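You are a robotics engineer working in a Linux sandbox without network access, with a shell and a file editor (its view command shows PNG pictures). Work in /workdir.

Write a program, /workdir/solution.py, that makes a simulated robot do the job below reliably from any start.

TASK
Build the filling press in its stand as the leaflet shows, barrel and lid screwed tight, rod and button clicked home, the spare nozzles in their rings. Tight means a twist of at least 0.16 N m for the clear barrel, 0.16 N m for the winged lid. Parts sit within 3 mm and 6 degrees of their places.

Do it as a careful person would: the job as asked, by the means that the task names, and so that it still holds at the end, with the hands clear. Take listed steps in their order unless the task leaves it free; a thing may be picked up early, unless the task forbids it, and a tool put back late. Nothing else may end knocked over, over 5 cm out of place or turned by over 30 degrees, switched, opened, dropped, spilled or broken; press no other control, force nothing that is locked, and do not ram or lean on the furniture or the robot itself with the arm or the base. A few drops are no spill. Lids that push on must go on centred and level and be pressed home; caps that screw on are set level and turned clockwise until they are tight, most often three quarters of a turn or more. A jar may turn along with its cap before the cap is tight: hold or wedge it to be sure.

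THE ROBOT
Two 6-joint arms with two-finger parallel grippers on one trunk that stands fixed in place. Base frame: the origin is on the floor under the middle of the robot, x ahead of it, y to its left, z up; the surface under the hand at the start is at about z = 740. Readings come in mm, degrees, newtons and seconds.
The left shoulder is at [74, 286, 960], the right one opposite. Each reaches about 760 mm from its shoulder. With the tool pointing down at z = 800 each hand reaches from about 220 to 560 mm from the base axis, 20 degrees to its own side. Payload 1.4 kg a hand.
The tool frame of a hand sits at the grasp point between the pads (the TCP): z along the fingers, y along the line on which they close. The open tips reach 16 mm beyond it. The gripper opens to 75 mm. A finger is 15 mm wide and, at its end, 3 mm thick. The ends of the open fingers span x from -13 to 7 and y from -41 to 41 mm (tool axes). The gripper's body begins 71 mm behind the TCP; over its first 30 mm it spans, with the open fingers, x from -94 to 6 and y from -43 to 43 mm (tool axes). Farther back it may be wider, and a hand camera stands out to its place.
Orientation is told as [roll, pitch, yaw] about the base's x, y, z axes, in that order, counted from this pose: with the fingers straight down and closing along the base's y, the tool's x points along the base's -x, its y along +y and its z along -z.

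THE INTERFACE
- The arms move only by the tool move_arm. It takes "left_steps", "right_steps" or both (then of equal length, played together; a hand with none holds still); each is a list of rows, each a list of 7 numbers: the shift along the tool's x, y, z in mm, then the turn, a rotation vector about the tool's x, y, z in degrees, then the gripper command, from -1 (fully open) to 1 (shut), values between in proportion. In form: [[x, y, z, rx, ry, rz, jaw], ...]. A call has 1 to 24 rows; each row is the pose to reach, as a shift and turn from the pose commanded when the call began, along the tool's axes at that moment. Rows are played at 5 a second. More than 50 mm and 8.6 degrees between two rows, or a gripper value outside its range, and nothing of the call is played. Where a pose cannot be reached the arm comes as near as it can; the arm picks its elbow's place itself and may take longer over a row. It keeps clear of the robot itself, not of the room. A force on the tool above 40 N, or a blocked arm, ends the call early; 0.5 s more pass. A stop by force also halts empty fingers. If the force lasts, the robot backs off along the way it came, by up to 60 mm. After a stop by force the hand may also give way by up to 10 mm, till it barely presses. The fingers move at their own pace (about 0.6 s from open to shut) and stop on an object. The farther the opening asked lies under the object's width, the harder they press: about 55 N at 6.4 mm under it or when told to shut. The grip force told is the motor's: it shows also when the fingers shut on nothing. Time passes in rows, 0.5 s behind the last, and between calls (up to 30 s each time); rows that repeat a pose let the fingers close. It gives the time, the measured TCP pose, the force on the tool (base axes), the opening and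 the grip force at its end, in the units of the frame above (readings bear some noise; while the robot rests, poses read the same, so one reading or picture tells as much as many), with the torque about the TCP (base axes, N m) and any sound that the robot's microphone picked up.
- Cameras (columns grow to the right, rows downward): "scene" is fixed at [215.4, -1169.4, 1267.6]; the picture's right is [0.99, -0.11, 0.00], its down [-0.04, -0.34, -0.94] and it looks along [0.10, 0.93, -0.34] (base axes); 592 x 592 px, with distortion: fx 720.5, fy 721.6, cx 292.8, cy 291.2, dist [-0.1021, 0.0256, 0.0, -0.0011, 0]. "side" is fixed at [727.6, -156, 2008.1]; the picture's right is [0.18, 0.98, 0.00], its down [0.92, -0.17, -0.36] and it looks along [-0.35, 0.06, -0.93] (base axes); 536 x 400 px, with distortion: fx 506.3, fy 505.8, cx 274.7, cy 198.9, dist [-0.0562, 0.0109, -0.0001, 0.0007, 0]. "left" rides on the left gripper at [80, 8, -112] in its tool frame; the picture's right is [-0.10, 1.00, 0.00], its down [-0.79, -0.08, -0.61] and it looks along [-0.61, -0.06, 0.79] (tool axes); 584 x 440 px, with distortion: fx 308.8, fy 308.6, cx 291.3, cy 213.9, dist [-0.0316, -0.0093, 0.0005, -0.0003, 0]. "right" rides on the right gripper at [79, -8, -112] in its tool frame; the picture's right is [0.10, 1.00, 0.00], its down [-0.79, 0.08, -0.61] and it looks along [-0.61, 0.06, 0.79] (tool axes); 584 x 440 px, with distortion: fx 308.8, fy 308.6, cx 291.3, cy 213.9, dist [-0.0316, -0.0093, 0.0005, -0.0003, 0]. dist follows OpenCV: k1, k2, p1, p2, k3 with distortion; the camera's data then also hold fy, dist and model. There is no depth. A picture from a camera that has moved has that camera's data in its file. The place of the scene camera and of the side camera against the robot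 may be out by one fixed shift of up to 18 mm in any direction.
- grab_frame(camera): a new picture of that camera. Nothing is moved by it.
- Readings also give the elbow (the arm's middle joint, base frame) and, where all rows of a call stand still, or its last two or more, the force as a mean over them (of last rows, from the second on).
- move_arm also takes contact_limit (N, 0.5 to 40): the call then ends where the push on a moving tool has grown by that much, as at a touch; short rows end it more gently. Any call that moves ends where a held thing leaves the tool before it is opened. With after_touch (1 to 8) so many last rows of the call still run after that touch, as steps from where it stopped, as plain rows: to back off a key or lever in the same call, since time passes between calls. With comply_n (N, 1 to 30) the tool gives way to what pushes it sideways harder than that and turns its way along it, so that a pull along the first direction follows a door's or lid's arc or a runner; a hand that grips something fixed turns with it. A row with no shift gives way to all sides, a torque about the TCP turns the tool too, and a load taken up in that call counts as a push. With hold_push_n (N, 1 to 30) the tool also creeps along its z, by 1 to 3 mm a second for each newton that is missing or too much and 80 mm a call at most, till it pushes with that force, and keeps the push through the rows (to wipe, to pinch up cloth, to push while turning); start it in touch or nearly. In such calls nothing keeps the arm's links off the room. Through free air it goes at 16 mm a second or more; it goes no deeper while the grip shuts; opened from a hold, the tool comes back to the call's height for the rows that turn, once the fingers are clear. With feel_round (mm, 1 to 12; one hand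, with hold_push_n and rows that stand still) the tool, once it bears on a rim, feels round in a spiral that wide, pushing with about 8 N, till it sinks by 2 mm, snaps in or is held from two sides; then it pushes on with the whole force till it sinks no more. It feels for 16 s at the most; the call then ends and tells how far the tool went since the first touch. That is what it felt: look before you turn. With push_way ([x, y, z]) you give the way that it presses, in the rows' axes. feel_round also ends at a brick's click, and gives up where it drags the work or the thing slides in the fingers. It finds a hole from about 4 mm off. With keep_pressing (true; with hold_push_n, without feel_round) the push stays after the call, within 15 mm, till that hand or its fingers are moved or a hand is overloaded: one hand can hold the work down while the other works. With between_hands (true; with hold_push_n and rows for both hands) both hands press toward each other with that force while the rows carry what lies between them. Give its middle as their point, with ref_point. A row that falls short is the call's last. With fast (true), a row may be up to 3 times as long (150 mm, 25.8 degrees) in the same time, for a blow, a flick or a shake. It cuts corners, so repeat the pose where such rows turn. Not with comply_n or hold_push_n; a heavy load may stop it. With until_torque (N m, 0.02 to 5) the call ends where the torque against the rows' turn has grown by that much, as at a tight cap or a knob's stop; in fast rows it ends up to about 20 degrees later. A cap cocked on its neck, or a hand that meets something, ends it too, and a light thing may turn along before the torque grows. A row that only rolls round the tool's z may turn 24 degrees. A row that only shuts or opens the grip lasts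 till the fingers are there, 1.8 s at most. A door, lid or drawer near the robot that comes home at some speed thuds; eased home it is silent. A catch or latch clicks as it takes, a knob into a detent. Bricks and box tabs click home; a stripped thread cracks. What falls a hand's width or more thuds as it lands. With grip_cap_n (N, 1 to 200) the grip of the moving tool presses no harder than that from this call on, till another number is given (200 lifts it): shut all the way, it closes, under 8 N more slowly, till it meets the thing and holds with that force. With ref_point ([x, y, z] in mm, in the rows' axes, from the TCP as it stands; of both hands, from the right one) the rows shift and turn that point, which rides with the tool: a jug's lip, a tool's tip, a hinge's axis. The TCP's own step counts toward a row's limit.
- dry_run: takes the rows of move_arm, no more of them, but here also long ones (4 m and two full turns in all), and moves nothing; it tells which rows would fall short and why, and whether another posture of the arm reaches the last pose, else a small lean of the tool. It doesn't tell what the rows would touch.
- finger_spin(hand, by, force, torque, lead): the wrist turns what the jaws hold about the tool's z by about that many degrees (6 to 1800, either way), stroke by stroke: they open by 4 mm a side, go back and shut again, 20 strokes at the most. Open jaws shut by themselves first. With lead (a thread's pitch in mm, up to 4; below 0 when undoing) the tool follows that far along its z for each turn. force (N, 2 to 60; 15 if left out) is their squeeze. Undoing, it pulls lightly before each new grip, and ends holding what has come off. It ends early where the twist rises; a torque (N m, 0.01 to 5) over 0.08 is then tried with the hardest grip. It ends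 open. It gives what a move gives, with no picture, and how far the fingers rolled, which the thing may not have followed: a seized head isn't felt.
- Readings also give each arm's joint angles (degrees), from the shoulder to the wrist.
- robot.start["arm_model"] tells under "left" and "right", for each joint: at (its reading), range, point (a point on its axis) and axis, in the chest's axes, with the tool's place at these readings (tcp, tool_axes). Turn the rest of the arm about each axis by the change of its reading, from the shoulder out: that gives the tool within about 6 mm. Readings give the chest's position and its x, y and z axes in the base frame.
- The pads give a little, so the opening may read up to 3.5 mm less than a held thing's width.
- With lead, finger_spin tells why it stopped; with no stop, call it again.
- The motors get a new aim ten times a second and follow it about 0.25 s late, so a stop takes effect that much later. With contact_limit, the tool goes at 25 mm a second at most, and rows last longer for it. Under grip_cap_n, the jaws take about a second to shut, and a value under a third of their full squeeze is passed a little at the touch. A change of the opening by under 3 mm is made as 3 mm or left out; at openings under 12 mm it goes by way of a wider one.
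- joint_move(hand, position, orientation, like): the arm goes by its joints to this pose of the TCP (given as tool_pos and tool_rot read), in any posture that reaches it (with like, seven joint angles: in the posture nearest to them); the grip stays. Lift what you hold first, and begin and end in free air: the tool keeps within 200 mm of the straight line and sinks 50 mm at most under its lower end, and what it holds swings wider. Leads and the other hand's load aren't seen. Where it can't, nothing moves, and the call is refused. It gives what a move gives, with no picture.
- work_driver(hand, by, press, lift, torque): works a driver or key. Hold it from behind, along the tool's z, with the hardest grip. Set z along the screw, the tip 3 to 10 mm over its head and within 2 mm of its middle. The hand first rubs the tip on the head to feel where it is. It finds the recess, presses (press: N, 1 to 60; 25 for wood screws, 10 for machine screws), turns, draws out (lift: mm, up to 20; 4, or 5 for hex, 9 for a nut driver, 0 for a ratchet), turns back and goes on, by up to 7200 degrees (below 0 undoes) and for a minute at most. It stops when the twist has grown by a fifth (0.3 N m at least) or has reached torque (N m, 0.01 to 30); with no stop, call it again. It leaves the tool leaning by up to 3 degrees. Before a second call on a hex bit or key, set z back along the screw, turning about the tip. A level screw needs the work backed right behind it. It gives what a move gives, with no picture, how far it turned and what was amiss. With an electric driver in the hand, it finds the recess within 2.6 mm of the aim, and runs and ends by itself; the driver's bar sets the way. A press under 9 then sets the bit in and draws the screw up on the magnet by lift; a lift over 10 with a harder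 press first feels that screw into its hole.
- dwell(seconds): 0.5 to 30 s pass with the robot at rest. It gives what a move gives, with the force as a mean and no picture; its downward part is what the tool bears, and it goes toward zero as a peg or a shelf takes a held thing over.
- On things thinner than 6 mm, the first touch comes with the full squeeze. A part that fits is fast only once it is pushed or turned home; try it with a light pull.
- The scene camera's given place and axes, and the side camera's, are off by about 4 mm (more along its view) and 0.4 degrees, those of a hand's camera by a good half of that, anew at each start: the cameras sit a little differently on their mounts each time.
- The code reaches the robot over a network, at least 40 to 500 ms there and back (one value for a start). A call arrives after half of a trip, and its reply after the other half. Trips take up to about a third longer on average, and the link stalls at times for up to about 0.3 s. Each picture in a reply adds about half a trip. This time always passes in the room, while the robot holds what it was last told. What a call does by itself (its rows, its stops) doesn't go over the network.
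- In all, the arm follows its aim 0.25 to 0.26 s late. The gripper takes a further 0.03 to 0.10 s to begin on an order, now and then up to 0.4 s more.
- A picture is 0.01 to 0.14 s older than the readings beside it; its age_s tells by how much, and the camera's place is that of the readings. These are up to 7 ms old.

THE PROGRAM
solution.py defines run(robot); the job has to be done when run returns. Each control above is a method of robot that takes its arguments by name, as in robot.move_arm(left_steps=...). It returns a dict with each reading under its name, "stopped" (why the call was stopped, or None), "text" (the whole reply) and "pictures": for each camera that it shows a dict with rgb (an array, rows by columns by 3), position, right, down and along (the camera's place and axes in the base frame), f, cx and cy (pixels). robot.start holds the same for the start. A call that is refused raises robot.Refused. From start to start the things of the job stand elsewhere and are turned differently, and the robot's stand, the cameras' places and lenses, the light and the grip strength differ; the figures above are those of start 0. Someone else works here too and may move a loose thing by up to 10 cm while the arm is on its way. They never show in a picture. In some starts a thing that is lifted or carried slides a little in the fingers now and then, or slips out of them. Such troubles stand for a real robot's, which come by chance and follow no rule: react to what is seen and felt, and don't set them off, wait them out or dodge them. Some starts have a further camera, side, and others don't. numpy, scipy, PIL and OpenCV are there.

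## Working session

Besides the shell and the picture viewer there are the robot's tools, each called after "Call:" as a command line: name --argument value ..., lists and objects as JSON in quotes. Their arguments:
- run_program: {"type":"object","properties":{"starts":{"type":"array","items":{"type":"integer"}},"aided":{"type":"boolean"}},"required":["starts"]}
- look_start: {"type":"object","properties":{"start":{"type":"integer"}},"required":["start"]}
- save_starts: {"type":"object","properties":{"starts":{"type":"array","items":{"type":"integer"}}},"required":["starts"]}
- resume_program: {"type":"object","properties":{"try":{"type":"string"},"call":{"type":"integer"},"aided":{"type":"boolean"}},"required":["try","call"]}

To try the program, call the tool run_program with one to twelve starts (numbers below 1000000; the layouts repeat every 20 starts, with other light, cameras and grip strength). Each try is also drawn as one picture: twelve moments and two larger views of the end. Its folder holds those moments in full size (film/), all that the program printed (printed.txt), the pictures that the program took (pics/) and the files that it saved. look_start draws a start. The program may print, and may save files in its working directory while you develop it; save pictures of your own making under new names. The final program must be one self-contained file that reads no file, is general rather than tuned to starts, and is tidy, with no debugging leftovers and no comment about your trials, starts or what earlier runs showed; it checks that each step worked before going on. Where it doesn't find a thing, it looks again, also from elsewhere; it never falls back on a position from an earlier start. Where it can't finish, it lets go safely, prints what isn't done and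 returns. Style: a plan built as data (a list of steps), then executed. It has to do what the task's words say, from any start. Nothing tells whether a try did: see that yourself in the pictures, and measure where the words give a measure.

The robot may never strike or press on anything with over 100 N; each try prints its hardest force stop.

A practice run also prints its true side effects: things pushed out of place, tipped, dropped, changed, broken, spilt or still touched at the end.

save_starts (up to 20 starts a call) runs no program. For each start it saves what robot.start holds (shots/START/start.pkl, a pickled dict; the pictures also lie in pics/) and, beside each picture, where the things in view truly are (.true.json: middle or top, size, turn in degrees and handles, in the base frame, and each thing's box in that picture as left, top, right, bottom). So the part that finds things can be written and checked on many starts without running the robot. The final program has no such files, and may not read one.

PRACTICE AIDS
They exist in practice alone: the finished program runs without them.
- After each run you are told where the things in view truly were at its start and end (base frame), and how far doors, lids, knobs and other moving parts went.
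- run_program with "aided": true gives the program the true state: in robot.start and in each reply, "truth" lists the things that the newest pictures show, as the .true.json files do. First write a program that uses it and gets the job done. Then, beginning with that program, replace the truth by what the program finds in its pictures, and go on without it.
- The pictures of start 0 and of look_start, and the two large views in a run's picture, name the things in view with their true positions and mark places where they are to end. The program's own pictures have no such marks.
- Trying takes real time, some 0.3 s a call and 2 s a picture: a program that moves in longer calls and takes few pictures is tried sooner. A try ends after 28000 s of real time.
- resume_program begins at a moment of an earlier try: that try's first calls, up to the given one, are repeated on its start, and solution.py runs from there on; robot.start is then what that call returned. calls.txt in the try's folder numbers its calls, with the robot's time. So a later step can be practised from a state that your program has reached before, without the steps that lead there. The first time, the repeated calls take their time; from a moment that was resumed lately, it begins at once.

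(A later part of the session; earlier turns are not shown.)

View /workdir/runs/071_start124/film.png

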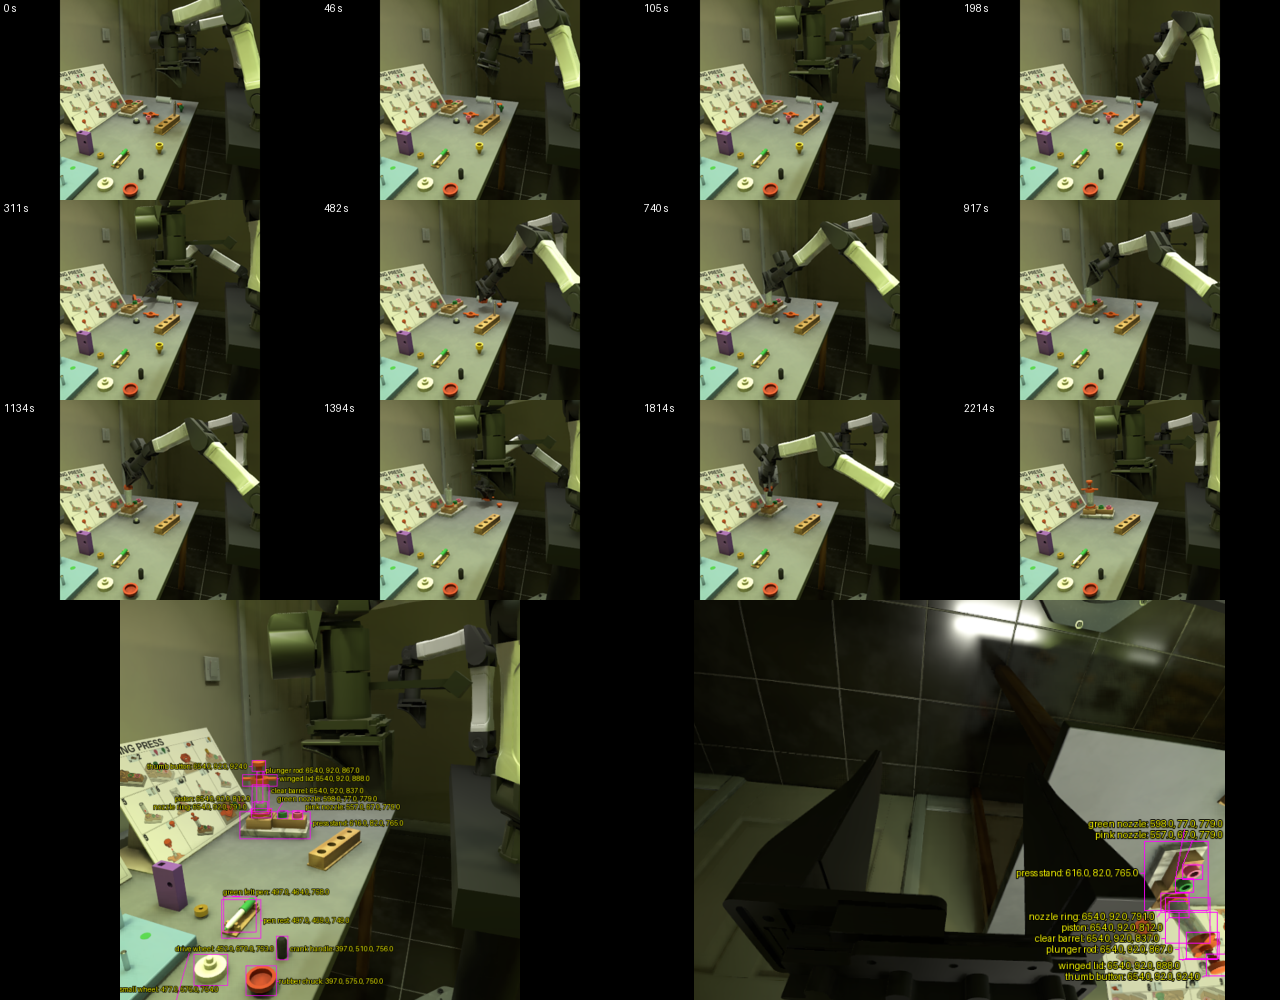

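```bash
cd /workdir; ls src; wc -l src/*; cat x_job.py 2>/dev/null | head -120 || cat src/x_job.py; cat final.py; cat ed.py
```

```text
a_geometry.py
b_shapes.py
c_views.py
d_parts.py
e_calibration.py
f_arm.py
g_space.py
h_find.py
i_scene.py
j_job.py
   194 src/a_geometry.py
   175 src/b_shapes.py
   173 src/c_views.py
   108 src/d_parts.py
   196 src/e_calibration.py
   168 src/f_arm.py
   371 src/g_space.py
   165 src/h_find.py
   294 src/i_scene.py
   609 src/j_job.py
  2453 total
import resource, pickle, time, traceback
np.set_printoptions(linewidth=200,suppress=True,precision=2)
NAMES={'press stand':'stand','drying block':'block','nozzle ring':'ring','clear barrel':'barrel','plunger rod':'rod','winged lid':'lid','thumb button':'button','piston':'piston','green nozzle':'green nozzle','pink nozzle':'pink nozzle','yellow nozzle':'yellow nozzle'}
def tpose(t):
    P=Pose([*t['centre'][:2],t['foot_top_z'][0]],turn_z(t['yaw']))
    if t['name']=='press stand': P=P*Pose([10,0,0])
    if t['tilt']>45:
        h={'clear barrel':100}.get(t['name'],38)
        P=Pose(t['centre'],turn_z(t['yaw'])@turn_y(t['tilt']))*Pose([0,0,-h/2])
    return P
LIMIT=1300
class Spy:
    def __init__(self,robot):
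        global SPY; SPY=self
        self.robot=robot; self.start=robot.start; self.Refused=robot.Refused; self.truth={}; self.calls=0; self.see(robot.start)
    def see(self,r):
        for t in r.get('truth',[]) or []: self.truth[NAMES.get(t['name'],t['name'])]=t
    def __getattr__(self,n):
        f=getattr(self.robot,n)
        def g(**k):
            if self.calls>LIMIT: raise SystemExit('too many calls')
            r=f(**k); self.calls+=1
            if n=='grab_frame': self.see(r)
            else:
                for l in r.get('text','').split('\n'):
                    if l and not l.startswith(('stops so far','left_','right_','time_s','chest','left joints','right joints')): log('   >>',l[:200])
            return r
        return g
    def tr(self,n):
        t=self.truth.get(n); return t and (t['centre'],t['foot_top_z'],t['yaw'],t['tilt'])
TR=[]
LOG=open('log.txt','w')
def packv(view): return (view.side,view.q,(view.camera.pos,view.camera.rot),[(p.pos,p.rot) for s,p in view.blockers[:3]],dict(f=view.focal[0],fy=view.focal[1],cx=view.middle[0],cy=view.middle[1],dist=view.lens),cv2.imencode('.png',view.rgb)[1])
def log(*a,view=None,items=(),survey=None):
    print(SPY.calls,*a,file=LOG,flush=True)
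    snapshot()
    if a[0]=='TROUBLE':
        TR.append(str(a[1])[:30])
        if TR.count(TR[-1])>=(2 if 'nowhere' in str(a[1]) else 4): raise SystemExit('same trouble again')
    if survey is not None: pickle.dump(([packv(v) for v in survey],SPY.start if a[0]=='survey' else None,dict(SPY.truth)),open(f's{SPY.calls}.pkl','wb'))
    if view is not None:
        pickle.dump((a[:2],view.side,view.q,(view.camera.pos,view.camera.rot),[(p.pos,p.rot) for s,p in view.blockers[:3]],dict(f=view.focal[0],fy=view.focal[1],cx=view.middle[0],cy=view.middle[1],dist=view.lens),
            cv2.imencode('.png',view.rgb)[1],[([k for k,v in globals().items() if v is s][0],p.pos,p.rot) for g,gp in items for s,p in ([(m,gp*mp) for m,mp in g.members] if isinstance(g,Group) else [(g,gp)])],dict(SPY.truth)),open(f'v{SPY.calls}_{a[0].split()[-1]}_{a[1] if isinstance(a[1],str) else ""}.pkl'.replace(' ','-'),'wb'))
def report(arm, seat, tag=''):
    part = arm.loaded_tool() * arm.load.pose
    d = seat.inverse * part
    w = arm.exerted(part.pos,-Z*3)
    log(f'   {tag} at', d.pos.round(1), 'lean', rotation_vector(turn_onto(Z, d.axis))[:2].round(1), 'yaw %.1f' % wrap(d.yaw, arm.load.thing.period or 15), 'F', w[:3].round(1))
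JOB=None
_init=Job.__init__
def _i(self,robot):
    global JOB; _init(self,robot); JOB=self
Job.__init__=_i
def pp(p): return p and (p.pos,p.rot)
def snapshot():
    j=JOB
    if j is None or j.space.known_table is None: return
    pickle.dump(dict(values=j.calibration.values,mounts={s:pp(m) for s,m in j.calibration.mounts.items()},poses={n:pp(t.pose) for n,t in j.things.items()},seated={t.name:pp(p) for t,p in j.seated.items()},brought={t.name:pp(p) for t,p in j.brought.items()},to_do=list(j.to_do),top=j.things['barrel'].top_known,
        arms={s:(a.aim,a.opening,a.load and (a.load.thing.name,tuple(vars(a.load.hold).values()),pp(a.load.pose))) for s,a in j.arms.items()},leaflets=[h.corners for h in j.space.leaflets],table=j.space.known_table.corners[j.space.known_table.hull.vertices],truth=SPY.truth),open(f'st{SPY.calls}.pkl','wb'))
_run=run
def run(robot):
    t0=time.time()
    try: _run(Spy(robot))
    except BaseException as e: log(traceback.format_exc()); print('CRASH',repr(e))
    print('calls',SPY.calls,'real',round(time.time()-t0),'cpu',round(time.process_time()),'MB',resource.getrusage(0).ru_maxrss//1000)
"""src -> solution.py without the development logging"""
import ast,glob,re,builtins
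src=''.join(open(f).read() for f in sorted(glob.glob('/workdir/src/[a-y]_*.py')))
lines=src.split('\n'); drop=set()
for n in ast.walk(ast.parse(src)):
    if isinstance(n,ast.Expr):
        v=n.value.body if isinstance(n.value,ast.IfExp) else n.value
        if isinstance(v,ast.Call) and getattr(v.func,'id',None) in('log','report'): drop|=set(range(n.lineno-1,n.end_lineno))
out='\n'.join(l for i,l in enumerate(lines) if i not in drop and not l.endswith('#DEV')).rstrip()+'\n'
tree=ast.parse(out)
assert not re.search(r'\b(SPY|log\(|report\(|traceback|DEV)',out)
# names used but never bound, names bound but never used
bound,used=set(dir(builtins)),set()
for n in ast.walk(tree):
    if isinstance(n,ast.Name): (used if isinstance(n.ctx,ast.Load) else bound).add(n.id)
    elif isinstance(n,(ast.FunctionDef,ast.ClassDef)): bound.add(n.name)
    elif isinstance(n,ast.arg): bound.add(n.arg)
    elif isinstance(n,ast.alias): bound.add((n.asname or n.name).split('.')[0])
    elif isinstance(n,ast.ExceptHandler) and n.name: bound.add(n.name)
    elif isinstance(n,ast.Attribute): used.add(n.attr); bound.add(n.attr)
print('unbound',used-bound); print('unused',sorted(bound-used-set(dir(builtins))))
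for f in ast.walk(tree):
    if isinstance(f,ast.FunctionDef):
        st={n.id for n in ast.walk(f) if isinstance(n,ast.Name) and not isinstance(n.ctx,ast.Load)}|{a.arg for a in f.args.args}
        ld={n.id for n in ast.walk(f) if isinstance(n,ast.Name) and isinstance(n.ctx,ast.Load)}
        if st-ld-{'_','self'}: print(' unused in',f.name,st-ld-{'_','self'})
print(len(out.split('\n')),'lines; long:',[(i+1,len(l)) for i,l in enumerate(out.split('\n')) if len(l)>140])
open('/workdir/solution.py','w').write(out)
def edit(p,*pairs):
    p='/workdir/'+p; s=open(p).read()
    for a,b in pairs:
        assert a in s,(p,a[:60]); s=s.replace(a,b)
    open(p,'w').write(s)
def between(p,a,b,new):
    p='/workdir/'+p; s=open(p).read(); i=s.index(a); j=s.index(b,i) if b else len(s); open(p,'w').write(s[:i]+new+s[j:])
```

```bash
cd /workdir && awk '$2>1500' runs/071_start124/calls.txt | awk '{printf "%s:%s:%s ", $1,$2,substr($4,1,2)}' | fold -w 250; echo; ls runs/071_start124/pics | grep png | tail -75 | tr '\n' ' '; cat runs/071_start124/pics/$(ls runs/071_start124/pics | grep json | tail -1)
```

```text
728:1500.9:dw 729:1501.4:gr 730:1504.2:mo 731:1506.0:mo 732:1507.5:mo 733:1508.9:mo 734:1510.4:mo 735:1512.7:mo 736:1516.3:mo 737:1519.3:mo 738:1521.2:mo 739:1522.7:mo 740:1524.3:mo 741:1526.8:mo 742:1531.1:mo 743:1532.4:jo 744:1533.9:dw 745:1534.4:g
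r 746:1536.9:mo 747:1538.7:mo 748:1540.1:mo 749:1541.6:mo 750:1543.7:mo 751:1547.2:mo 752:1548.9:mo 753:1550.6:mo 754:1552.2:mo 755:1554.6:mo 756:1560.3:mo 757:1561.5:jo 758:1563.1:dw 759:1563.7:gr 760:1565.9:mo 761:1567.3:mo 762:1569.2:mo 763:1570.7
:mo 764:1572.3:mo 765:1575.8:mo 766:1578.8:mo 767:1580.5:mo 768:1582.1:mo 769:1584.7:mo 770:1590.2:mo 771:1591.5:jo 772:1593.1:dw 773:1593.7:gr 774:1596.0:mo 775:1597.5:mo 776:1598.9:mo 777:1600.4:mo 778:1602.2:mo 779:1603.9:mo 780:1605.3:mo 781:1606
.8:mo 782:1608.2:mo 783:1610.6:mo 784:1614.0:mo 785:1617.1:mo 786:1619.1:mo 787:1620.8:mo 788:1622.5:mo 789:1625.0:mo 790:1630.5:mo 791:1632.0:jo 792:1633.5:dw 793:1634.1:gr 794:1636.4:mo 795:1638.3:mo 796:1639.8:mo 797:1642.0:mo 798:1645.5:mo 799:16
48.5:mo 800:1650.5:mo 801:1652.1:mo 802:1654.6:mo 803:1660.3:mo 804:1661.6:jo 805:1663.3:dw 806:1663.8:gr 807:1666.4:mo 808:1668.4:mo 809:1669.9:mo 810:1672.0:mo 811:1675.5:mo 812:1678.5:mo 813:1680.2:mo 814:1681.9:mo 815:1683.6:mo 816:1686.1:mo 817:
1691.5:mo 818:1692.9:jo 819:1694.5:dw 820:1695.0:gr 821:1697.5:mo 822:1699.4:mo 823:1700.8:mo 824:1702.5:mo 825:1706.2:mo 826:1709.7:mo 827:1711.5:mo 828:1713.2:mo 829:1715.7:mo 830:1721.7:mo 831:1723.0:jo 832:1724.6:dw 833:1725.3:gr 834:1727.6:mo 83
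5:1729.7:mo 836:1731.6:mo 837:1733.9:mo 838:1735.6:mo 839:1737.2:mo 840:1738.8:mo 841:1740.6:mo 842:1741.9:jo 843:1743.1:jo 844:1747.2:mo 845:1748.5:jo 846:1750.2:dw 847:1750.7:gr 848:1753.0:mo 849:1754.9:mo 850:1756.3:mo 851:1757.8:mo 852:1759.4:mo 
853:1762.1:mo 854:1764.0:mo 855:1765.9:mo 856:1767.8:mo 857:1769.7:mo 858:1771.5:mo 859:1773.3:mo 860:1774.9:mo 861:1777.6:mo 862:1781.6:mo 863:1782.9:jo 864:1784.5:dw 865:1785.0:gr 866:1787.4:mo 867:1789.3:mo 868:1790.7:mo 869:1792.2:mo 870:1793.7:m
o 871:1795.8:mo 872:1798.1:mo 873:1800.0:mo 874:1801.8:mo 875:1803.6:mo 876:1805.6:mo 877:1807.2:mo 878:1808.9:mo 879:1810.6:mo 880:1812.2:mo 881:1813.9:mo 882:1815.6:mo 883:1817.5:mo 884:1819.2:mo 885:1820.9:mo 886:1823.4:mo 887:1827.4:mo 888:1831.3
:mo 889:1835.6:mo 890:1839.7:mo 891:1841.0:jo 892:1842.5:dw 893:1843.1:gr 894:1845.7:mo 895:1847.3:mo 896:1848.7:mo 897:1850.6:mo 898:1852.3:mo 899:1854.7:mo 900:1857.0:mo 901:1860.0:mo 902:1862.5:mo 903:1864.4:mo 904:1866.1:mo 905:1867.9:mo 906:1869
.5:mo 907:1872.0:mo 908:1873.5:dw 909:1874.1:gr 910:1877.3:mo 911:1878.8:dw 912:1879.4:gr 913:1882.4:mo 914:1884.3:jo 915:1885.7:mo 916:1887.4:mo 917:1890.1:mo 918:1891.4:jo 919:1893.7:mo 920:1895.0:jo 921:1896.5:dw 922:1897.0:gr 923:1900.2:mo 924:19
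01.9:dw 925:1902.4:gr 926:1905.0:mo 927:1907.9:mo 928:1909.8:mo 929:1911.7:mo 930:1913.9:mo 931:1916.5:mo 932:1918.2:mo 933:1919.9:mo 934:1922.4:mo 935:1924.7:mo 936:1925.9:jo 937:1927.5:dw 938:1928.0:gr 939:1930.7:mo 940:1932.5:mo 941:1934.0:mo 942:
1935.6:mo 943:1937.7:mo 944:1940.7:mo 945:1943.1:mo 946:1945.3:mo 947:1948.2:mo 948:1951.3:mo 949:1954.2:mo 950:1957.2:mo 951:1960.2:mo 952:1962.7:mo 953:1964.5:mo 954:1966.1:mo 955:1967.8:mo 956:1969.5:mo 957:1972.0:mo 958:1973.5:dw 959:1974.1:gr 96
0:1977.3:mo 961:1978.8:dw 962:1979.3:gr 963:1982.2:mo 964:1989.0:mo 965:1993.5:mo 966:1997.1:mo 967:1998.6:dw 968:1999.1:gr 969:2002.7:mo 970:2004.4:dw 971:2004.9:gr 972:2008.8:mo 973:2010.4:dw 974:2010.9:gr 975:2015.4:mo 976:2019.5:mo 977:2021.1:dw 
978:2021.7:gr 979:2025.2:mo 980:2026.8:dw 981:2027.3:gr 982:2031.2:mo 983:2032.8:dw 984:2033.3:gr 985:2050.9:jo 986:2052.4:mo 987:2053.8:mo 988:2056.5:mo 989:2057.7:jo 990:2062.7:mo 991:2068.1:mo 992:2069.2:jo 993:2070.7:dw 994:2071.2:gr 995:2075.2:m
o 996:2076.4:jo 997:2077.9:dw 998:2078.5:gr 999:2081.1:mo 1000:2082.3:jo 1001:2083.9:dw 1002:2084.4:gr 1003:2086.8:mo 1004:2088.7:mo 1005:2090.1:mo 1006:2091.6:mo 1007:2093.2:mo 1008:2095.6:mo 1009:2097.3:mo 1010:2099.0:mo 1011:2101.4:mo 1012:2103.4:
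mo 1013:2104.7:jo 1014:2106.2:dw 1015:2106.7:gr 1016:2110.4:mo 1017:2112.2:mo 1018:2113.7:mo 1019:2115.3:mo 1020:2116.8:mo 1021:2119.0:mo 1022:2121.3:mo 1023:2122.9:mo 1024:2124.5:mo 1025:2127.1:mo 1026:2128.6:dw 1027:2129.2:gr 1028:2132.1:mo 1029:21
33.7:dw 1030:2134.2:gr 1031:2136.9:mo 1032:2142.0:mo 1033:2143.3:jo 1034:2144.9:dw 1035:2145.4:gr 1036:2147.8:mo 1037:2149.7:mo 1038:2151.2:mo 1039:2152.7:mo 1040:2154.4:mo 1041:2157.0:mo 1042:2158.5:dw 1043:2159.1:gr 1044:2163.6:mo 1045:2164.9:jo 10
46:2166.5:dw 1047:2167.1:gr 1048:2170.4:mo 1049:2171.9:dw 1050:2172.4:gr 1051:2175.5:mo 1052:2178.2:mo 1053:2179.8:mo 1054:2181.2:mo 1055:2182.7:mo 1056:2184.1:mo 1057:2185.5:mo 1058:2187.8:mo 1059:2189.3:mo 1060:2190.7:mo 1061:2192.4:mo 1062:2194.9:
mo 1063:2196.4:dw 1064:2197.0:gr 1065:2200.0:mo 1066:2201.6:dw 1067:2202.1:gr 1068:2205.1:mo 1069:2210.2:mo 1070:2214.2:mo 
281_left.png 289_left.png 294_left.png 303_left.png 309_right.png 313_right.png 321_right.png 327_right.png 337_left.png 345_left.png 349_left.png 366_left.png 369_left.png 385_left.png 388_left.png 404_left.png 407_left.png 423_left.png 426_left.png 443_left.png 446_left.png 461_left.png 464_left.png 487_left.png 490_left.png 506_left.png 510_left.png 541_left.png 544_left.png 559_left.png 562_left.png 567_left.png 578_left.png 582_left.png 585_left.png 607_left.png 610_left.png 631_left.png 635_left.png 643_left.png 650_left.png 654_left.png 657_left.png 671_left.png 674_left.png 678_left.png 682_left.png 690_left.png 694_left.png 697_left.png 716_left.png 719_left.png 725_right.png 732_right.png 737_right.png 747_left.png 754_left.png 758_left.png 761_left.png 788_left.png 792_left.png 808_left.png 823_left.png 837_left.png 858_left.png 871_left.png 885_left.png 899_left.png 913_left.png 931_left.png 960_right.png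 976_right.png 979_right.png 989_right.png 992_right.png {"position": [511.9, -134.9, 963.7], "right": [-0.8253, 0.5599, -0.0733], "down": [-0.0694, 0.0283, 0.9972], "along": [0.5604, 0.8281, 0.0155], "f": 308.8, "cx": 291.3, "cy": 213.9, "fy": 308.6, "dist": [-0.0316, -0.0093, 0.0005, -0.0003, 0], "model": "radial", "age_s": 0.055}
```

```bash
cd /workdir && cat src/f_arm.py src/i_scene.py
```

```text
# ---------------------------------------------------------------- moving an arm

OPEN = 75.0
PARKED = {side: inverse(side, Pose([270, 450 * s, 1000], tool_axes(0, 0))) for side, s in SIDES.items()}


class Trouble(Exception):
    """A step did not go as it should."""


class NoWay(Trouble):
    """Every way to a pose is too near to something."""


class Blocked(Trouble):
    """The arm stayed far behind its aim."""


class Arm:
    """One arm. Its aims are joint angles in the terms of its readings; its poses are the true ones."""
    LEAD = np.array([0.1, 0.45, 0.35, 0.2, 0.2, 0.2])  # how far friction keeps a moving joint behind its aim
    FRICTION = np.array([0.15, 0.45, 0.55, 0.3, 0.2, 0.25])  # the spread of that lag at rest
    ROW_TURN, ROWS = 6.0, 24

    def __init__(self, robot, side, calibration):
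        self.robot, self.side, self.calibration = robot, side, calibration
        self.opening, self.load, self.heard = OPEN, None, ""
        self.note(robot.start)
        self.aim = self.q

    def note(self, reply):
        self.q = inverse(self.side, read_pose(reply, self.side))
        self.width = reply[f"{self.side}_grip_width"]
        self.heard += str(reply.get("heard") or "")
        self.reply = reply

    @property
    def tool(self):
        return self.calibration.tool(self.side, self.q)

    @property
    def parked(self):
        return length(self.q - PARKED[self.side]) < 5

    @property
    def holding(self):
        if self.load is None or self.load.hold.loose:
            return self.load is not None and self.width > 5
        return abs(self.width - self.load.hold.width + 1) < 4

    @property
    def clicked(self):
        return "snap" in self.heard or "click" in self.heard

    def reading_for(self, tool):
        return self.calibration.reading_for(self.side, tool)

    def reaches(self, tool):
        return joint_margins(self.reading_for(tool)).min() > 1

    def take_aim(self):
        """Makes the robot's commanded pose known again; the hand must be in free air."""
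        tool = forward(self.side, self.aim)
        turn = Rotation.from_matrix(tool.rot @ TOOL_DOWN).as_euler("xyz", degrees=True)
        with contextlib.suppress(self.robot.Refused):
            self.note(self.robot.joint_move(hand=self.side, position=tool.pos.tolist(), orientation=turn.tolist(),
                                            like=np.insert(self.aim, 2, 0).tolist()))

    def between(self, first, last, pace):
        """Joint angles on the way from first to last, at most pace mm of the tool's way apart; less with the elbow nearly straight."""
        pace = min(pace, max(min(first[2], last[2]) - 10, 12))
        tools = [forward(self.side, q) for q in np.linspace(first, last, 5)]
        steps = np.array([a.step_to(b) for a, b in zip(tools, tools[1:])]).reshape(-1, 2, 3)
        count = int(np.ceil(4 * (np.linalg.norm(steps, axis=2) / [pace, self.ROW_TURN]).max()))
        return list(np.linspace(first, last, max(count, 1) + 1)[1:])

    def rows(self, aims, opening):
        steps = [forward(self.side, self.aim).inverse * forward(self.side, q) for q in aims]
        rows = [[*step.pos, *rotation_vector(step.rot), 1 - 2 * opening / OPEN] for step in steps]
        return {f"{self.side}_steps": np.array(rows).tolist()}

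    def play(self, aims, pace=35.0, **options):
        aims = [q for first, last in zip([self.aim, *aims], aims) for q in self.between(first, last, pace)]
        for part in np.array_split(aims, np.ceil(len(aims) / self.ROWS)):
            reply = self.robot.move_arm(**self.rows(part, self.opening), **options)
            self.note(reply)
            fault = reply["stopped"] or ("out of reach" in reply["text"] and "out of reach")
            self.aim = self.q if fault else part[-1]
            if fault:
                raise (Blocked if "blocked" in fault else Trouble)(f"the {self.side} arm did not get there: {fault}")

    def press(self, aims):
        """Plays aims that lie beyond what the tool bears on; the push alone may count as a block."""
        with contextlib.suppress(Blocked):
            self.play(aims)

    def may_descend(self, tool, rise, opening):
        """Whether the robot would let the hand come down to this pose: it keeps clear of its own body."""
        aims = [*np.linspace(self.aim, self.reading_for(tool.shifted(Z * rise)), 8)[1:], self.reading_for(tool)]
        return "body" not in self.robot.dry_run(**self.rows(aims, opening))["text"]

    def move_to(self, tool, pace=12.0):
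        """Goes straight to the pose, ever more slowly, aiming past it by as much as friction and the load hold the joints back."""
        start, goal = self.tool, self.reading_for(tool)
        step = start.step_to(tool)
        count = int(1.5 * max(length(step[:3]) / pace, length(step[3:]) / 4)) + 1
        shares = 1 - np.linspace(1, 0, count + 1)[1:] ** 1.7
        lead = self.LEAD * np.clip((goal - self.q) / 0.15, -1, 1)
        if self.load:
            thing = self.load.thing
            lead += self.pressing_aim(tool, (tool * self.load.pose)(thing.shape.centre), Z * thing.weight) - goal
        self.play([self.reading_for(start.moved(step * share)) + lead for share in shares] + [goal + lead])

    def settle_at(self, tool, tolerance=1.0):
        for share in (1, 1, 1.5, 2.5, 2.5):
            self.move_to(tool)
            if length(self.tool.pos - tool.pos) < tolerance * share:
                break

    def torque_map(self, q, point):
        """The matrix that gives the joint torques for a force at the point and a torque."""
        _, points, axes = arm_chain(self.side, q + self.calibration.joint_error(self.side, q))
        return np.c_[np.cross(axes, point - points) / 1000, axes]

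    def pressing_aim(self, tool, point, force):
        """The aim at which the soft joints make the tool, held at this pose, exert the force at the point."""
        q = self.reading_for(tool)
        return q + (1 / JOINT_STIFFNESS + self.calibration.sag(self.side)) * (self.torque_map(q, point)[:, :3] @ force)

    def drift(self, tool, point):
        """How far the tool strays sideways for each newton of a downward push that meets nothing."""
        return length((self.calibration.tool(self.side, self.pressing_aim(tool, point, -Z)).pos - tool.pos)[:2])

    def exerted(self, point, expected=np.zeros(3)):
        """The likeliest force at the point, and torque about it, that explain the joints' lag behind their aims."""
        torques = self.torque_map(self.q, point)
        expected, spread = np.r_[expected, 0, 0, 0], np.diag(np.square([2, 2, 3, 0.15, 0.15, 1]))
        friction = np.diag(np.square(self.FRICTION * JOINT_STIFFNESS))
        surplus = JOINT_STIFFNESS * (self.aim - self.q) - torques @ expected
        return expected + spread @ torques.T @ np.linalg.solve(torques @ spread @ torques.T + friction, surplus)

    def loaded_tool(self):
        """The tool's pose while it presses on something."""
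        bent = self.calibration.sag(self.side) * JOINT_STIFFNESS * (self.aim - self.q)
        return self.calibration.tool(self.side, self.q - bent)

    def open_to(self, opening):
        self.opening = min(opening, OPEN)
        for _ in range(3):
            self.play([self.aim] * 2)
            if self.width > self.opening - 4:
                break

    def grip(self, force):
        self.opening = 0.0
        for _ in range(3):
            self.play([self.q] * 3, grip_cap_n=force)
            if self.reply[f"{self.side}_grip_force"] > 12:
                break

    def look(self):
        self.note(self.robot.dwell(seconds=0.5))
        picture = self.robot.grab_frame(camera=self.side)["pictures"][self.side]
        camera = self.calibration.camera(self.side, self.q)[0]
        held = [(self.load.thing.shape, self.tool * self.load.pose)] if self.load else []
        return View(picture, self.side, self.q, camera, gripper_shapes(self.tool, self.width) + held)


# ---------------------------------------------------------------- looking at the table

# Poses of the left hand for looking over the table (x, y, z, heading, tilt, roll); the right hand's are their mirror images.
SURVEY = [(310, 240, 990, 0, 0, 0), (400, 240, 980, -10, 12, 0), (470, 210, 960, -10, 30, 20), (400, 290, 950, -45, 30, 0),
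          (280, 320, 980, -85, 0, 0), (280, 120, 980, -100, 10, 0), (320, 50, 970, 0, 8, 0), (420, 40, 960, -10, 20, -30),
          (470, 20, 960, -5, 40, 25), (370, 60, 1000, 25, 28, 0), (280, 140, 970, 60, 5, 0), (360, 200, 1080, -15, 45, -35)]
TABLE_MIDDLE = np.array([400, 35, TABLE])
GOOD_MATCH, FAINT_MATCH = 0.55, 0.38  # a faint match counts only where other views bear it out
# How the press stands, in the stand's frame, when one side of its ring has climbed onto the pocket's rim.
LEANS = [Pose().turned_about(np.array([POCKET_X, 0, POCKET_FLOOR]), rotation(axis * 8.5)).shifted(Z * 4 + np.cross(Z, axis) * 2)
         for axis in (turn_z(angle)[:, 0] for angle in range(0, 360, 15))]


class Scene:
    """The arms, and what their cameras have shown of the things on the table."""

    def __init__(self, robot):
        self.robot, self.things, self.calibration = robot, kit(), Calibration(robot.start)
        self.arms = {side: Arm(robot, side, self.calibration) for side in SIDES}
        self.space = Space(self.things, self.arms)
        self.stand, self.overview, self.brightness = self.things["stand"], [], 0.0
        self.seated, self.brought = {}, {}  # in the stand's frame: the parts that are in their holes, and that were let go there
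        self.lean = None                    # and how the press is moved if it leans

    def park(self, arm):
        if not arm.parked:
            arm.play(route(arm, PARKED[arm.side], self.space.obstacles(arm)), pace=45)

    def make_way(self, arm):
        for other in self.arms.values():
            if other is not arm:
                self.park(other)

    def travel(self, arm, tool):
        self.make_way(arm)
        arm.play(route(arm, arm.reading_for(tool), self.space.obstacles(arm)))

    def look_at_close(self, arm, tool):
        """A picture from the pose in which fine work is to begin."""
        self.travel(arm, tool)
        arm.take_aim()
        return arm.look()

    def look_from(self, places):
        """A picture from each pair of side and tool pose that is in reach and clear of the things."""
        views = []
        for side, tool in places:
            arm = self.arms[side]
            tools = [tool.shifted(Z * up) for up in (0, 30, 60)]
            gaps = clearance(stack(tools), hand_balls(OPEN, arm.load), self.space.obstacles(arm))
            tool = next((tool for tool, gap in zip(tools, gaps) if gap > 30 and arm.reaches(tool)), None)
            if tool:
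                arm.opening = arm.opening if arm.load else OPEN
                with contextlib.suppress(NoWay):
                    self.travel(arm, tool)
                    views.append(arm.look())
        return views

    def survey(self):
        """Photographs the table, works out where the arms truly are and finds all the things."""
        for arm in self.arms.values():
            arm.aim = PARKED[arm.side]
            arm.take_aim()
        views = self.overview = self.look_from([
            (side, Pose([x, TABLE_MIDDLE[1] + s * y, z], tool_axes(s * heading, tilt) @ turn_z(s * roll)))
            for side, s in SIDES.items() for x, y, z, heading, tilt, roll in SURVEY])
        log("survey", len(views), survey=views)
        points = self.calibration.adjust_to_pictures(views)
        points = views[0].camera.inverse(points)
        self.brightness = table_brightness(TABLE_MIDDLE, 120, views)
        marks, things = {}, list(self.things.values())
        for group, lifts in ((things[:4], range(-6, 3)), (things[4:], (-1, 0, 1))):
            marks.update(self.find_landmarks(group, views, lifts))
            self.calibration.adjust_to_landmarks()
            self.calibration.update(views)
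            for thing, mark in marks.items():
                thing.pose = mark.pose
            self.space.leaflets = leaning_sheets(views[0].camera(points))
        for thing in things:
            if not thing.pose:
                self.locate(thing, TABLE_MIDDLE)
        self.space.note_table()
        for view in views:
            view.forget_picture()

    def find_landmarks(self, things, views, lifts):
        edge_map, marks = EdgeMap(views), {}
        for thing in things:
            seen = self.find(thing, views, edge_map, lifts, 0.65)
            if seen and thing.shape is not ROD:
                marks[thing] = self.calibration.add_landmark(thing.shape, thing.pose, seen, best_views(seen.pos, views))
        return marks

    def blockers(self, thing, pose):
        """The things that may hide parts of this one; what has been fitted is looked at through the barrel."""
        own = (thing, *self.seated) if thing is self.stand else (thing,)
        others = [t for t in self.things.values() if t.pose and t not in own and not (t.shape.clear and thing in self.brought)]
        return [(t.shape, t.pose) for t in others if length(t.pose.pos - pose.pos) < 260]

    def outer_shape(self, thing, without=None):
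        """The stand is seen together with the parts that are in it."""
        if thing is not self.stand:
            return thing.shape
        return Group([(STAND, Pose())] + [(t.shape, self.place(t)) for t in self.seated if t.pose and t is not without])

    def place(self, thing):
        """Where a seated part is in the stand's frame."""
        seat = self.seated[thing]
        return self.lean * seat if self.lean and seat.pos[0] == POCKET_X else seat

    def on_free_table(self, thing, poses):
        """Those of the poses at which no other thing is known to be."""
        others = [t for t in self.things.values() if t.pose and t is not thing and t not in self.seated]
        taken = self.space.leaflets + [hull for t in others for hull in self.space.room(t)]
        return [pose for pose in poses if all(hull.distance(pose(thing.shape.centre) * [1, 1, 0] + Z * TABLE) > 3 for hull in taken)]

    def poses_by_edges(self, thing, edge_map, lifts):
        count = 4 if thing.shape.radius > 80 else 25
        poses = [pose for lean in thing.leans for pose in edge_map.candidates(thing.shape, rest_poses(thing, lean), count, lifts)]
        return self.on_free_table(thing, poses)

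    def poses_by_colour(self, thing, views):
        spots = self.on_free_table(thing, [Pose(spot - thing.shape.centre) for spot in coloured_spots(thing.colour, views)])
        return [best_rest_pose(thing, lean, spot(thing.shape.centre), views) for spot in spots[:3] for lean in thing.leans]

    def perches(self, thing):
        """Poses off the table in which the thing may be: the rod in the block, and any part about its seat."""
        feet, block = [], self.things["block"].pose
        if thing.shape is ROD and block:
            feet += [block * Pose(ROD_HOLE * [end, 1, 1]) for end in (1, -1)]
        if thing in self.brought:
            feet += [self.stand.pose * self.brought[thing].shifted(Z * up) for up in (0, 6, 12)]
        leans = [np.eye(3)] + [rotation(turn_z(a)[:, 0] * 6) for a in range(0, 360, 45)]
        return [foot * Pose(Z * 14, lean) * Pose(-Z * 14) for foot in feet for lean in leans]

    def agreement(self, thing, pose, views, lean_leeway):
        """How well the views show the thing at about this pose, and the pose that fits them best."""
        shape, near, blockers = self.outer_shape(thing), best_views(pose(thing.shape.centre), views, 8), self.blockers(thing, pose)
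        over_floor = not thing.colour and table_brightness(pose(shape.centre), 35, near) < 0.33 * self.brightness
        if len(near) < 2 or over_floor or not has_colour(thing, pose, near, blockers):
            return 0.0, pose
        leeway = (4, 4, 3, lean_leeway, lean_leeway, 4)
        fit = fit_shape(shape, pose, near, leeway, blockers=blockers)
        if thing.colour and fit.match < 0.7:  # it may have caught on the wrong edges
            shifts = np.concatenate([grid(9, 1.5) + Z * up for up in range(-4, 5, 2)])
            scores = sum(shift_scores(shape, fit.pose, view, shifts, blockers, most=60) for view in near)
            again = fit_shape(shape, fit.pose.shifted(shifts[scores.argmax()]), near, leeway, blockers=blockers)
            fit = again if again.match > fit.match else fit
        if fit.match < 0.4:
            return fit.match, fit.pose
        singles = [fit_shape(shape, fit.pose, [view], (1, 1, 1, 0.2, 0.2, 1), blockers=blockers, reach=3) for view in near]
        return sum(f.match * f.count for f in singles) / max(sum(f.count for f in singles), 1), fit.pose

    def rate(self, thing, pose, views, lifts=None):
        """How likely the thing is to rest at about this pose, the pose that it seems to have, and the one that it then has.

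        Without lifts, the layers of the edge map at which the table may seem to be, the pose is not on the table.
        """
        match, seen = self.agreement(thing, pose, views, 0.3 if lifts else 3)
        middle, pose = seen(thing.shape.centre), settled(thing, seen) if lifts else seen
        if lifts and match and thing.shape is ROD:  # lying, it mirrors the table, so that its outline is faint
            match = match - 0.15 if upright(seen) else 0.2 + match / 4 + 0.6 * lone_streak(seen, views)
        if lifts:
            lift = middle[2] - pose(thing.shape.centre)[2]
            match -= 0.04 * max(min(lifts) * EdgeMap.LAYER - lift - 2, lift - max(lifts) * EdgeMap.LAYER - 2, 0)
            match -= 0.04 * (abs(angle_between(seen.axis, Z) - thing.leans[0]) > 5)
        if self.space.known_table:
            match -= max(self.space.known_table.distance(middle * [1, 1, 0] + Z * 600), 0) / 1500
        return match + 0.08 * thing.shape.clear, seen, pose

    def find(self, thing, views, edge_map, lifts, least):
        """Notes where the thing rests, if the views show it well enough, and gives the pose that it seems to have in them."""
        trials = [(least, None, None)] + [self.rate(thing, pose, views) for pose in self.perches(thing)]
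        trials += [self.rate(thing, pose, views, lifts) for pose in self.poses_by_edges(thing, edge_map, lifts)]
        n_ = len(trials) #DEV
        if thing.colour and thing.shape.radius < 80 and all(match < 0.8 for match, _, _ in trials):
            trials += [self.rate(thing, pose, views, lifts) for pose in self.poses_by_colour(thing, views)]
        _, seen, pose = max(trials, key=lambda trial: trial[0])
        if seen:
            thing.note_found(pose)
        log("  find", thing.name, *[np.sort([t[0] for t in part])[::-1][:3] for part in (trials[1:n_], trials[n_:]) if part], seen and (thing.pose(thing.shape.centre), round(angle_between(seen.axis, Z))), SPY.tr(thing.name), seen and 'lift %.0f' % (seen(thing.shape.centre) - thing.pose(thing.shape.centre))[2])
        return seen

    def locate(self, thing, point):
        """Looks for a thing that is not where it was: first round that point, then over the whole table."""
        for chosen, least in ((best_views(point * [1, 1, 0] + Z * TABLE, self.overview, 6), 0.68), (self.overview, 0.52)):
            views = self.look_from([(v.side, self.calibration.tool(v.side, v.q)) for v in self.overview if v in chosen])
            log("  locate", thing.name, len(views), survey=views)
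            if self.find(thing, views, EdgeMap(views), (-1, 0, 1), least):
                self.space.note_table()
                return
        raise Trouble(f"the {thing.name} is nowhere to be seen")

    # ------------------------------------------------------------ measuring from close by

    def measure(self, thing, view, least, without=None, turn=6):
        """The pose of a thing at rest as this view shows it, or None if it isn't about where it was."""
        shape, middle = self.outer_shape(thing, without), thing.pose(thing.shape.centre)
        blockers = self.blockers(thing, thing.pose) + ([(without.shape, without.pose)] if without else [])

        def search(pose, leeway, most_turn):
            step = 200 / thing.shape.radius if thing.period or abs(pose.axis[2]) < 0.9 else 360
            turns = np.arange(-(most_turn // step), most_turn // step + 1) * step
            poses = [pose.turned_about(middle, turn_z(angle)) for angle in turns]
            return search_shape(shape, poses, view, (*leeway, 0.2, 0.2, 3), blockers=blockers)

        fit = search(thing.pose, (3, 3, 1.8), turn)
        first = fit #DEV
        if fit.match < 0.7:
            wider = search(search(thing.pose, (6, 6, 4), turn + 12).pose, (3, 3, 1.8), 0)
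            fit = wider if wider.match > fit.match + 0.04 else fit
        log("  measure", thing.name, round(fit.match, 2), fit.count, thing.pose.step_to(fit.pose), round(first.match, 2), view=view, items=[(shape, fit.pose)])
        if fit.match < least or fit.count < 40:
            return None
        thing.pose = thing.pose.moved(thing.pose.step_to(fit.pose) * [1, 1, 0, 0, 0, 1])
        return fit.pose

    def shows_stand(self, view):
        return len(shown_edges(STAND, self.stand.pose, view)) > 250

    def glance_at_stand(self, view):
        """A view of the stand from the nearest pose that shows it well; the hand then goes back to where it was."""
        arm, trial = self.arms[view.side], copy.copy(view)
        aim, tool, obstacles = arm.aim, arm.tool, self.space.obstacles(arm)
        ahead = np.cross(tool.rot[:, 1], Z)
        for dip, back in sorted(itertools.product((0, 10, 20, 30), (0, 40, 80, 120, 160)), key=lambda pair: pair[0] + pair[1] / 4):
            pose = tool.moved(np.r_[Z * 15 - ahead * back, tool.rot[:, 1] * dip])
            trial.move_to(pose * self.calibration.mount(arm.side))
            if (arm.reaches(pose) and len(shown_edges(STAND, self.stand.pose, trial)) > 400
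                    and clearance(stack([pose]), hand_balls(arm.width, arm.load), obstacles)[0] > 12):
                self.travel(arm, pose)
                view = arm.look()
                arm.play(route(arm, aim, obstacles))
                log("  glance", dip, back)
                break
        return view

    def press_moved(self, view, moves, without=None):
        """How the press is moved in the stand's frame, if the view shows it better after one of these moves than in its pocket."""
        press = Group([(t.shape, seat) for t, seat in self.seated.items() if seat.pos[0] == POCKET_X and t is not without])
        rest = Group([(STAND, Pose())] + [(t.shape, seat) for t, seat in self.seated.items() if seat.pos[0] != POCKET_X])
        blockers = self.blockers(self.stand, self.stand.pose)
        stand = search_shape(rest, [self.stand.pose], view, (3, 3, 1.8, 0.2, 0.2, 3), blockers=blockers).pose
        stayed, moved = (search_shape(press, [stand * move for move in choice], view, (1, 1, 1, 0.7, 0.7, 0.5), blockers=[(STAND, stand)])
                         for choice in ([Pose()], moves))
        log("  moved?", round(stayed.match, 2), stayed.count, round(moved.match, 2), moved.count, view=view, items=[(press, moved.pose)]) if moved.match > stayed.match - 0.03 else None
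        return stand.inverse * moved.pose if moved.match > max(0.55, stayed.match + 0.05) else None

    def measure_stand(self, view, without=None, may_lean=False):
        """The stand's pose as this view shows it. Where that shows too little, a second view tells how far off it is."""
        whole = view if self.shows_stand(view) else self.glance_at_stand(view)
        self.lean = self.press_moved(whole, LEANS, without) if self.things["barrel"] in self.seated else None
        if self.lean and not may_lean:
            raise Trouble("the press leans in its pocket")
        pose = self.measure(self.stand, whole, FAINT_MATCH if self.stand.confirmed else 0.5, without, turn=0)
        self.stand.confirmed = False
        if not pose:
            self.locate(self.stand, self.stand.pose.pos)
        for thing, seat in self.seated.items():
            thing.pose = thing.pose and self.stand.pose * seat
        if not pose:
            raise Trouble("the stand was not seen where it had been")
        if whole is view:
            return pose
        shape = self.outer_shape(self.stand, without)
        sight = turn_onto(Z, pose([POCKET_X, 0, 120]) - view.camera.pos)
        fit = search_shape(shape, [pose], view, (1.2, 1.2, 0.1, 0.01, 0.01, 0.01), sight, self.blockers(self.stand, pose))
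        log("  refined", round(fit.match, 2), fit.count, pose.step_to(fit.pose)[:3], view=view, items=[(shape, fit.pose)])
        return fit.pose if fit.match > 0.65 and fit.count > 80 else pose

    def measure_load(self, arm, view):
        """Finds the part between the fingers, where it may have slid or turned."""
        load, tool = arm.load, arm.tool
        if not arm.holding:
            raise Trouble(f"the {load.thing.name} is not in the fingers as it should be")
        if load.hold.loose:
            return
        shape, gripped, leeway = load.thing.shape, tool * load.gripped, (1.5, 1, 1.5, 0.5, 2, 1)
        fit = first = search_shape(shape, [gripped], view, leeway, tool.rot)
        slid = search_shape(shape, [gripped.shifted(-Z * far) for far in range(0, 16, 3)], view, (0.6, *leeway[1:]), tool.rot)
        log("   slid?", round(slid.match, 2), round(first.match, 2), gripped.step_to(slid.pose)) if length(slid.pose.pos - first.pose.pos) > 2 else None
        if slid.match > fit.match + 0.05:
            fit = slid
        if fit.match < 0.68:
            turned = [gripped.turned_about(tool(GRIP_POINT), rotation(tool.rot[:, 1] * turn)) for turn in range(-30, 31, 3)]
            wider = search_shape(shape, turned, view, (5, 1, 5, 1, 3, 1.5), tool.rot)
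            log("   wider", round(wider.match, 2), round(fit.match, 2), load.pose.step_to(tool.inverse * wider.pose))
            fit = wider if wider.match > max(fit.match + 0.12, 0.6) else fit
        log("  in hand", round(fit.match, 2), fit.count, load.gripped.step_to(tool.inverse * fit.pose), view=view, items=[(shape, fit.pose)])
        if fit.match > 0.4:
            load.pose = tool.inverse * fit.pose
            load.gripped = load.gripped if fit is first else load.pose
```

```bash
cd /workdir && ls runs/071_start124/pics | grep png | sort -n | tail -42 | tr '\n' ' '; cat > mont.py <<'E'
import sys,glob,cv2,numpy as np,os
d=sys.argv[1]; a,b=int(sys.argv[2]),int(sys.argv[3]); n=int(sys.argv[4]) if len(sys.argv)>4 else 4
fs=sorted([f for f in glob.glob(f'runs/{d}/pics/*.png') if a<=int(os.path.basename(f).split('_')[0])<=b],key=lambda f:int(os.path.basename(f).split('_')[0]))
ims=[]
for f in fs:
    im=cv2.imread(f); w=1600//n; im=cv2.resize(im,(w,int(w*440/584)),interpolation=cv2.INTER_AREA); cv2.putText(im,os.path.basename(f)[:-4],(3,14),0,.5,(0,255,255)); ims.append(im)
while len(ims)%n: ims.append(ims[0]*0)
cv2.imwrite('v/s.png',np.vstack([np.hstack(ims[i:i+n]) for i in range(0,len(ims),n)]))
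E
python3 mont.py 071_start124 800 1030 4
```

```text
737_right.png 747_left.png 754_left.png 758_left.png 761_left.png 788_left.png 792_left.png 808_left.png 823_left.png 837_left.png 858_left.png 871_left.png 885_left.png 899_left.png 913_left.png 931_left.png 960_right.png 976_right.png 979_right.png 989_right.png 992_right.png 1006_right.png 1027_right.png 1030_right.png 1036_left.png 1039_left.png 1043_left.png 1047_right.png 1050_right.png 1053_right.png 1063_left.png 1067_left.png 1071_left.png 1084_left.png 1097_left.png 1100_left.png 1105_left.png 1113_left.png 1117_left.png 1120_left.png 1134_left.png 1137_left.png 
```

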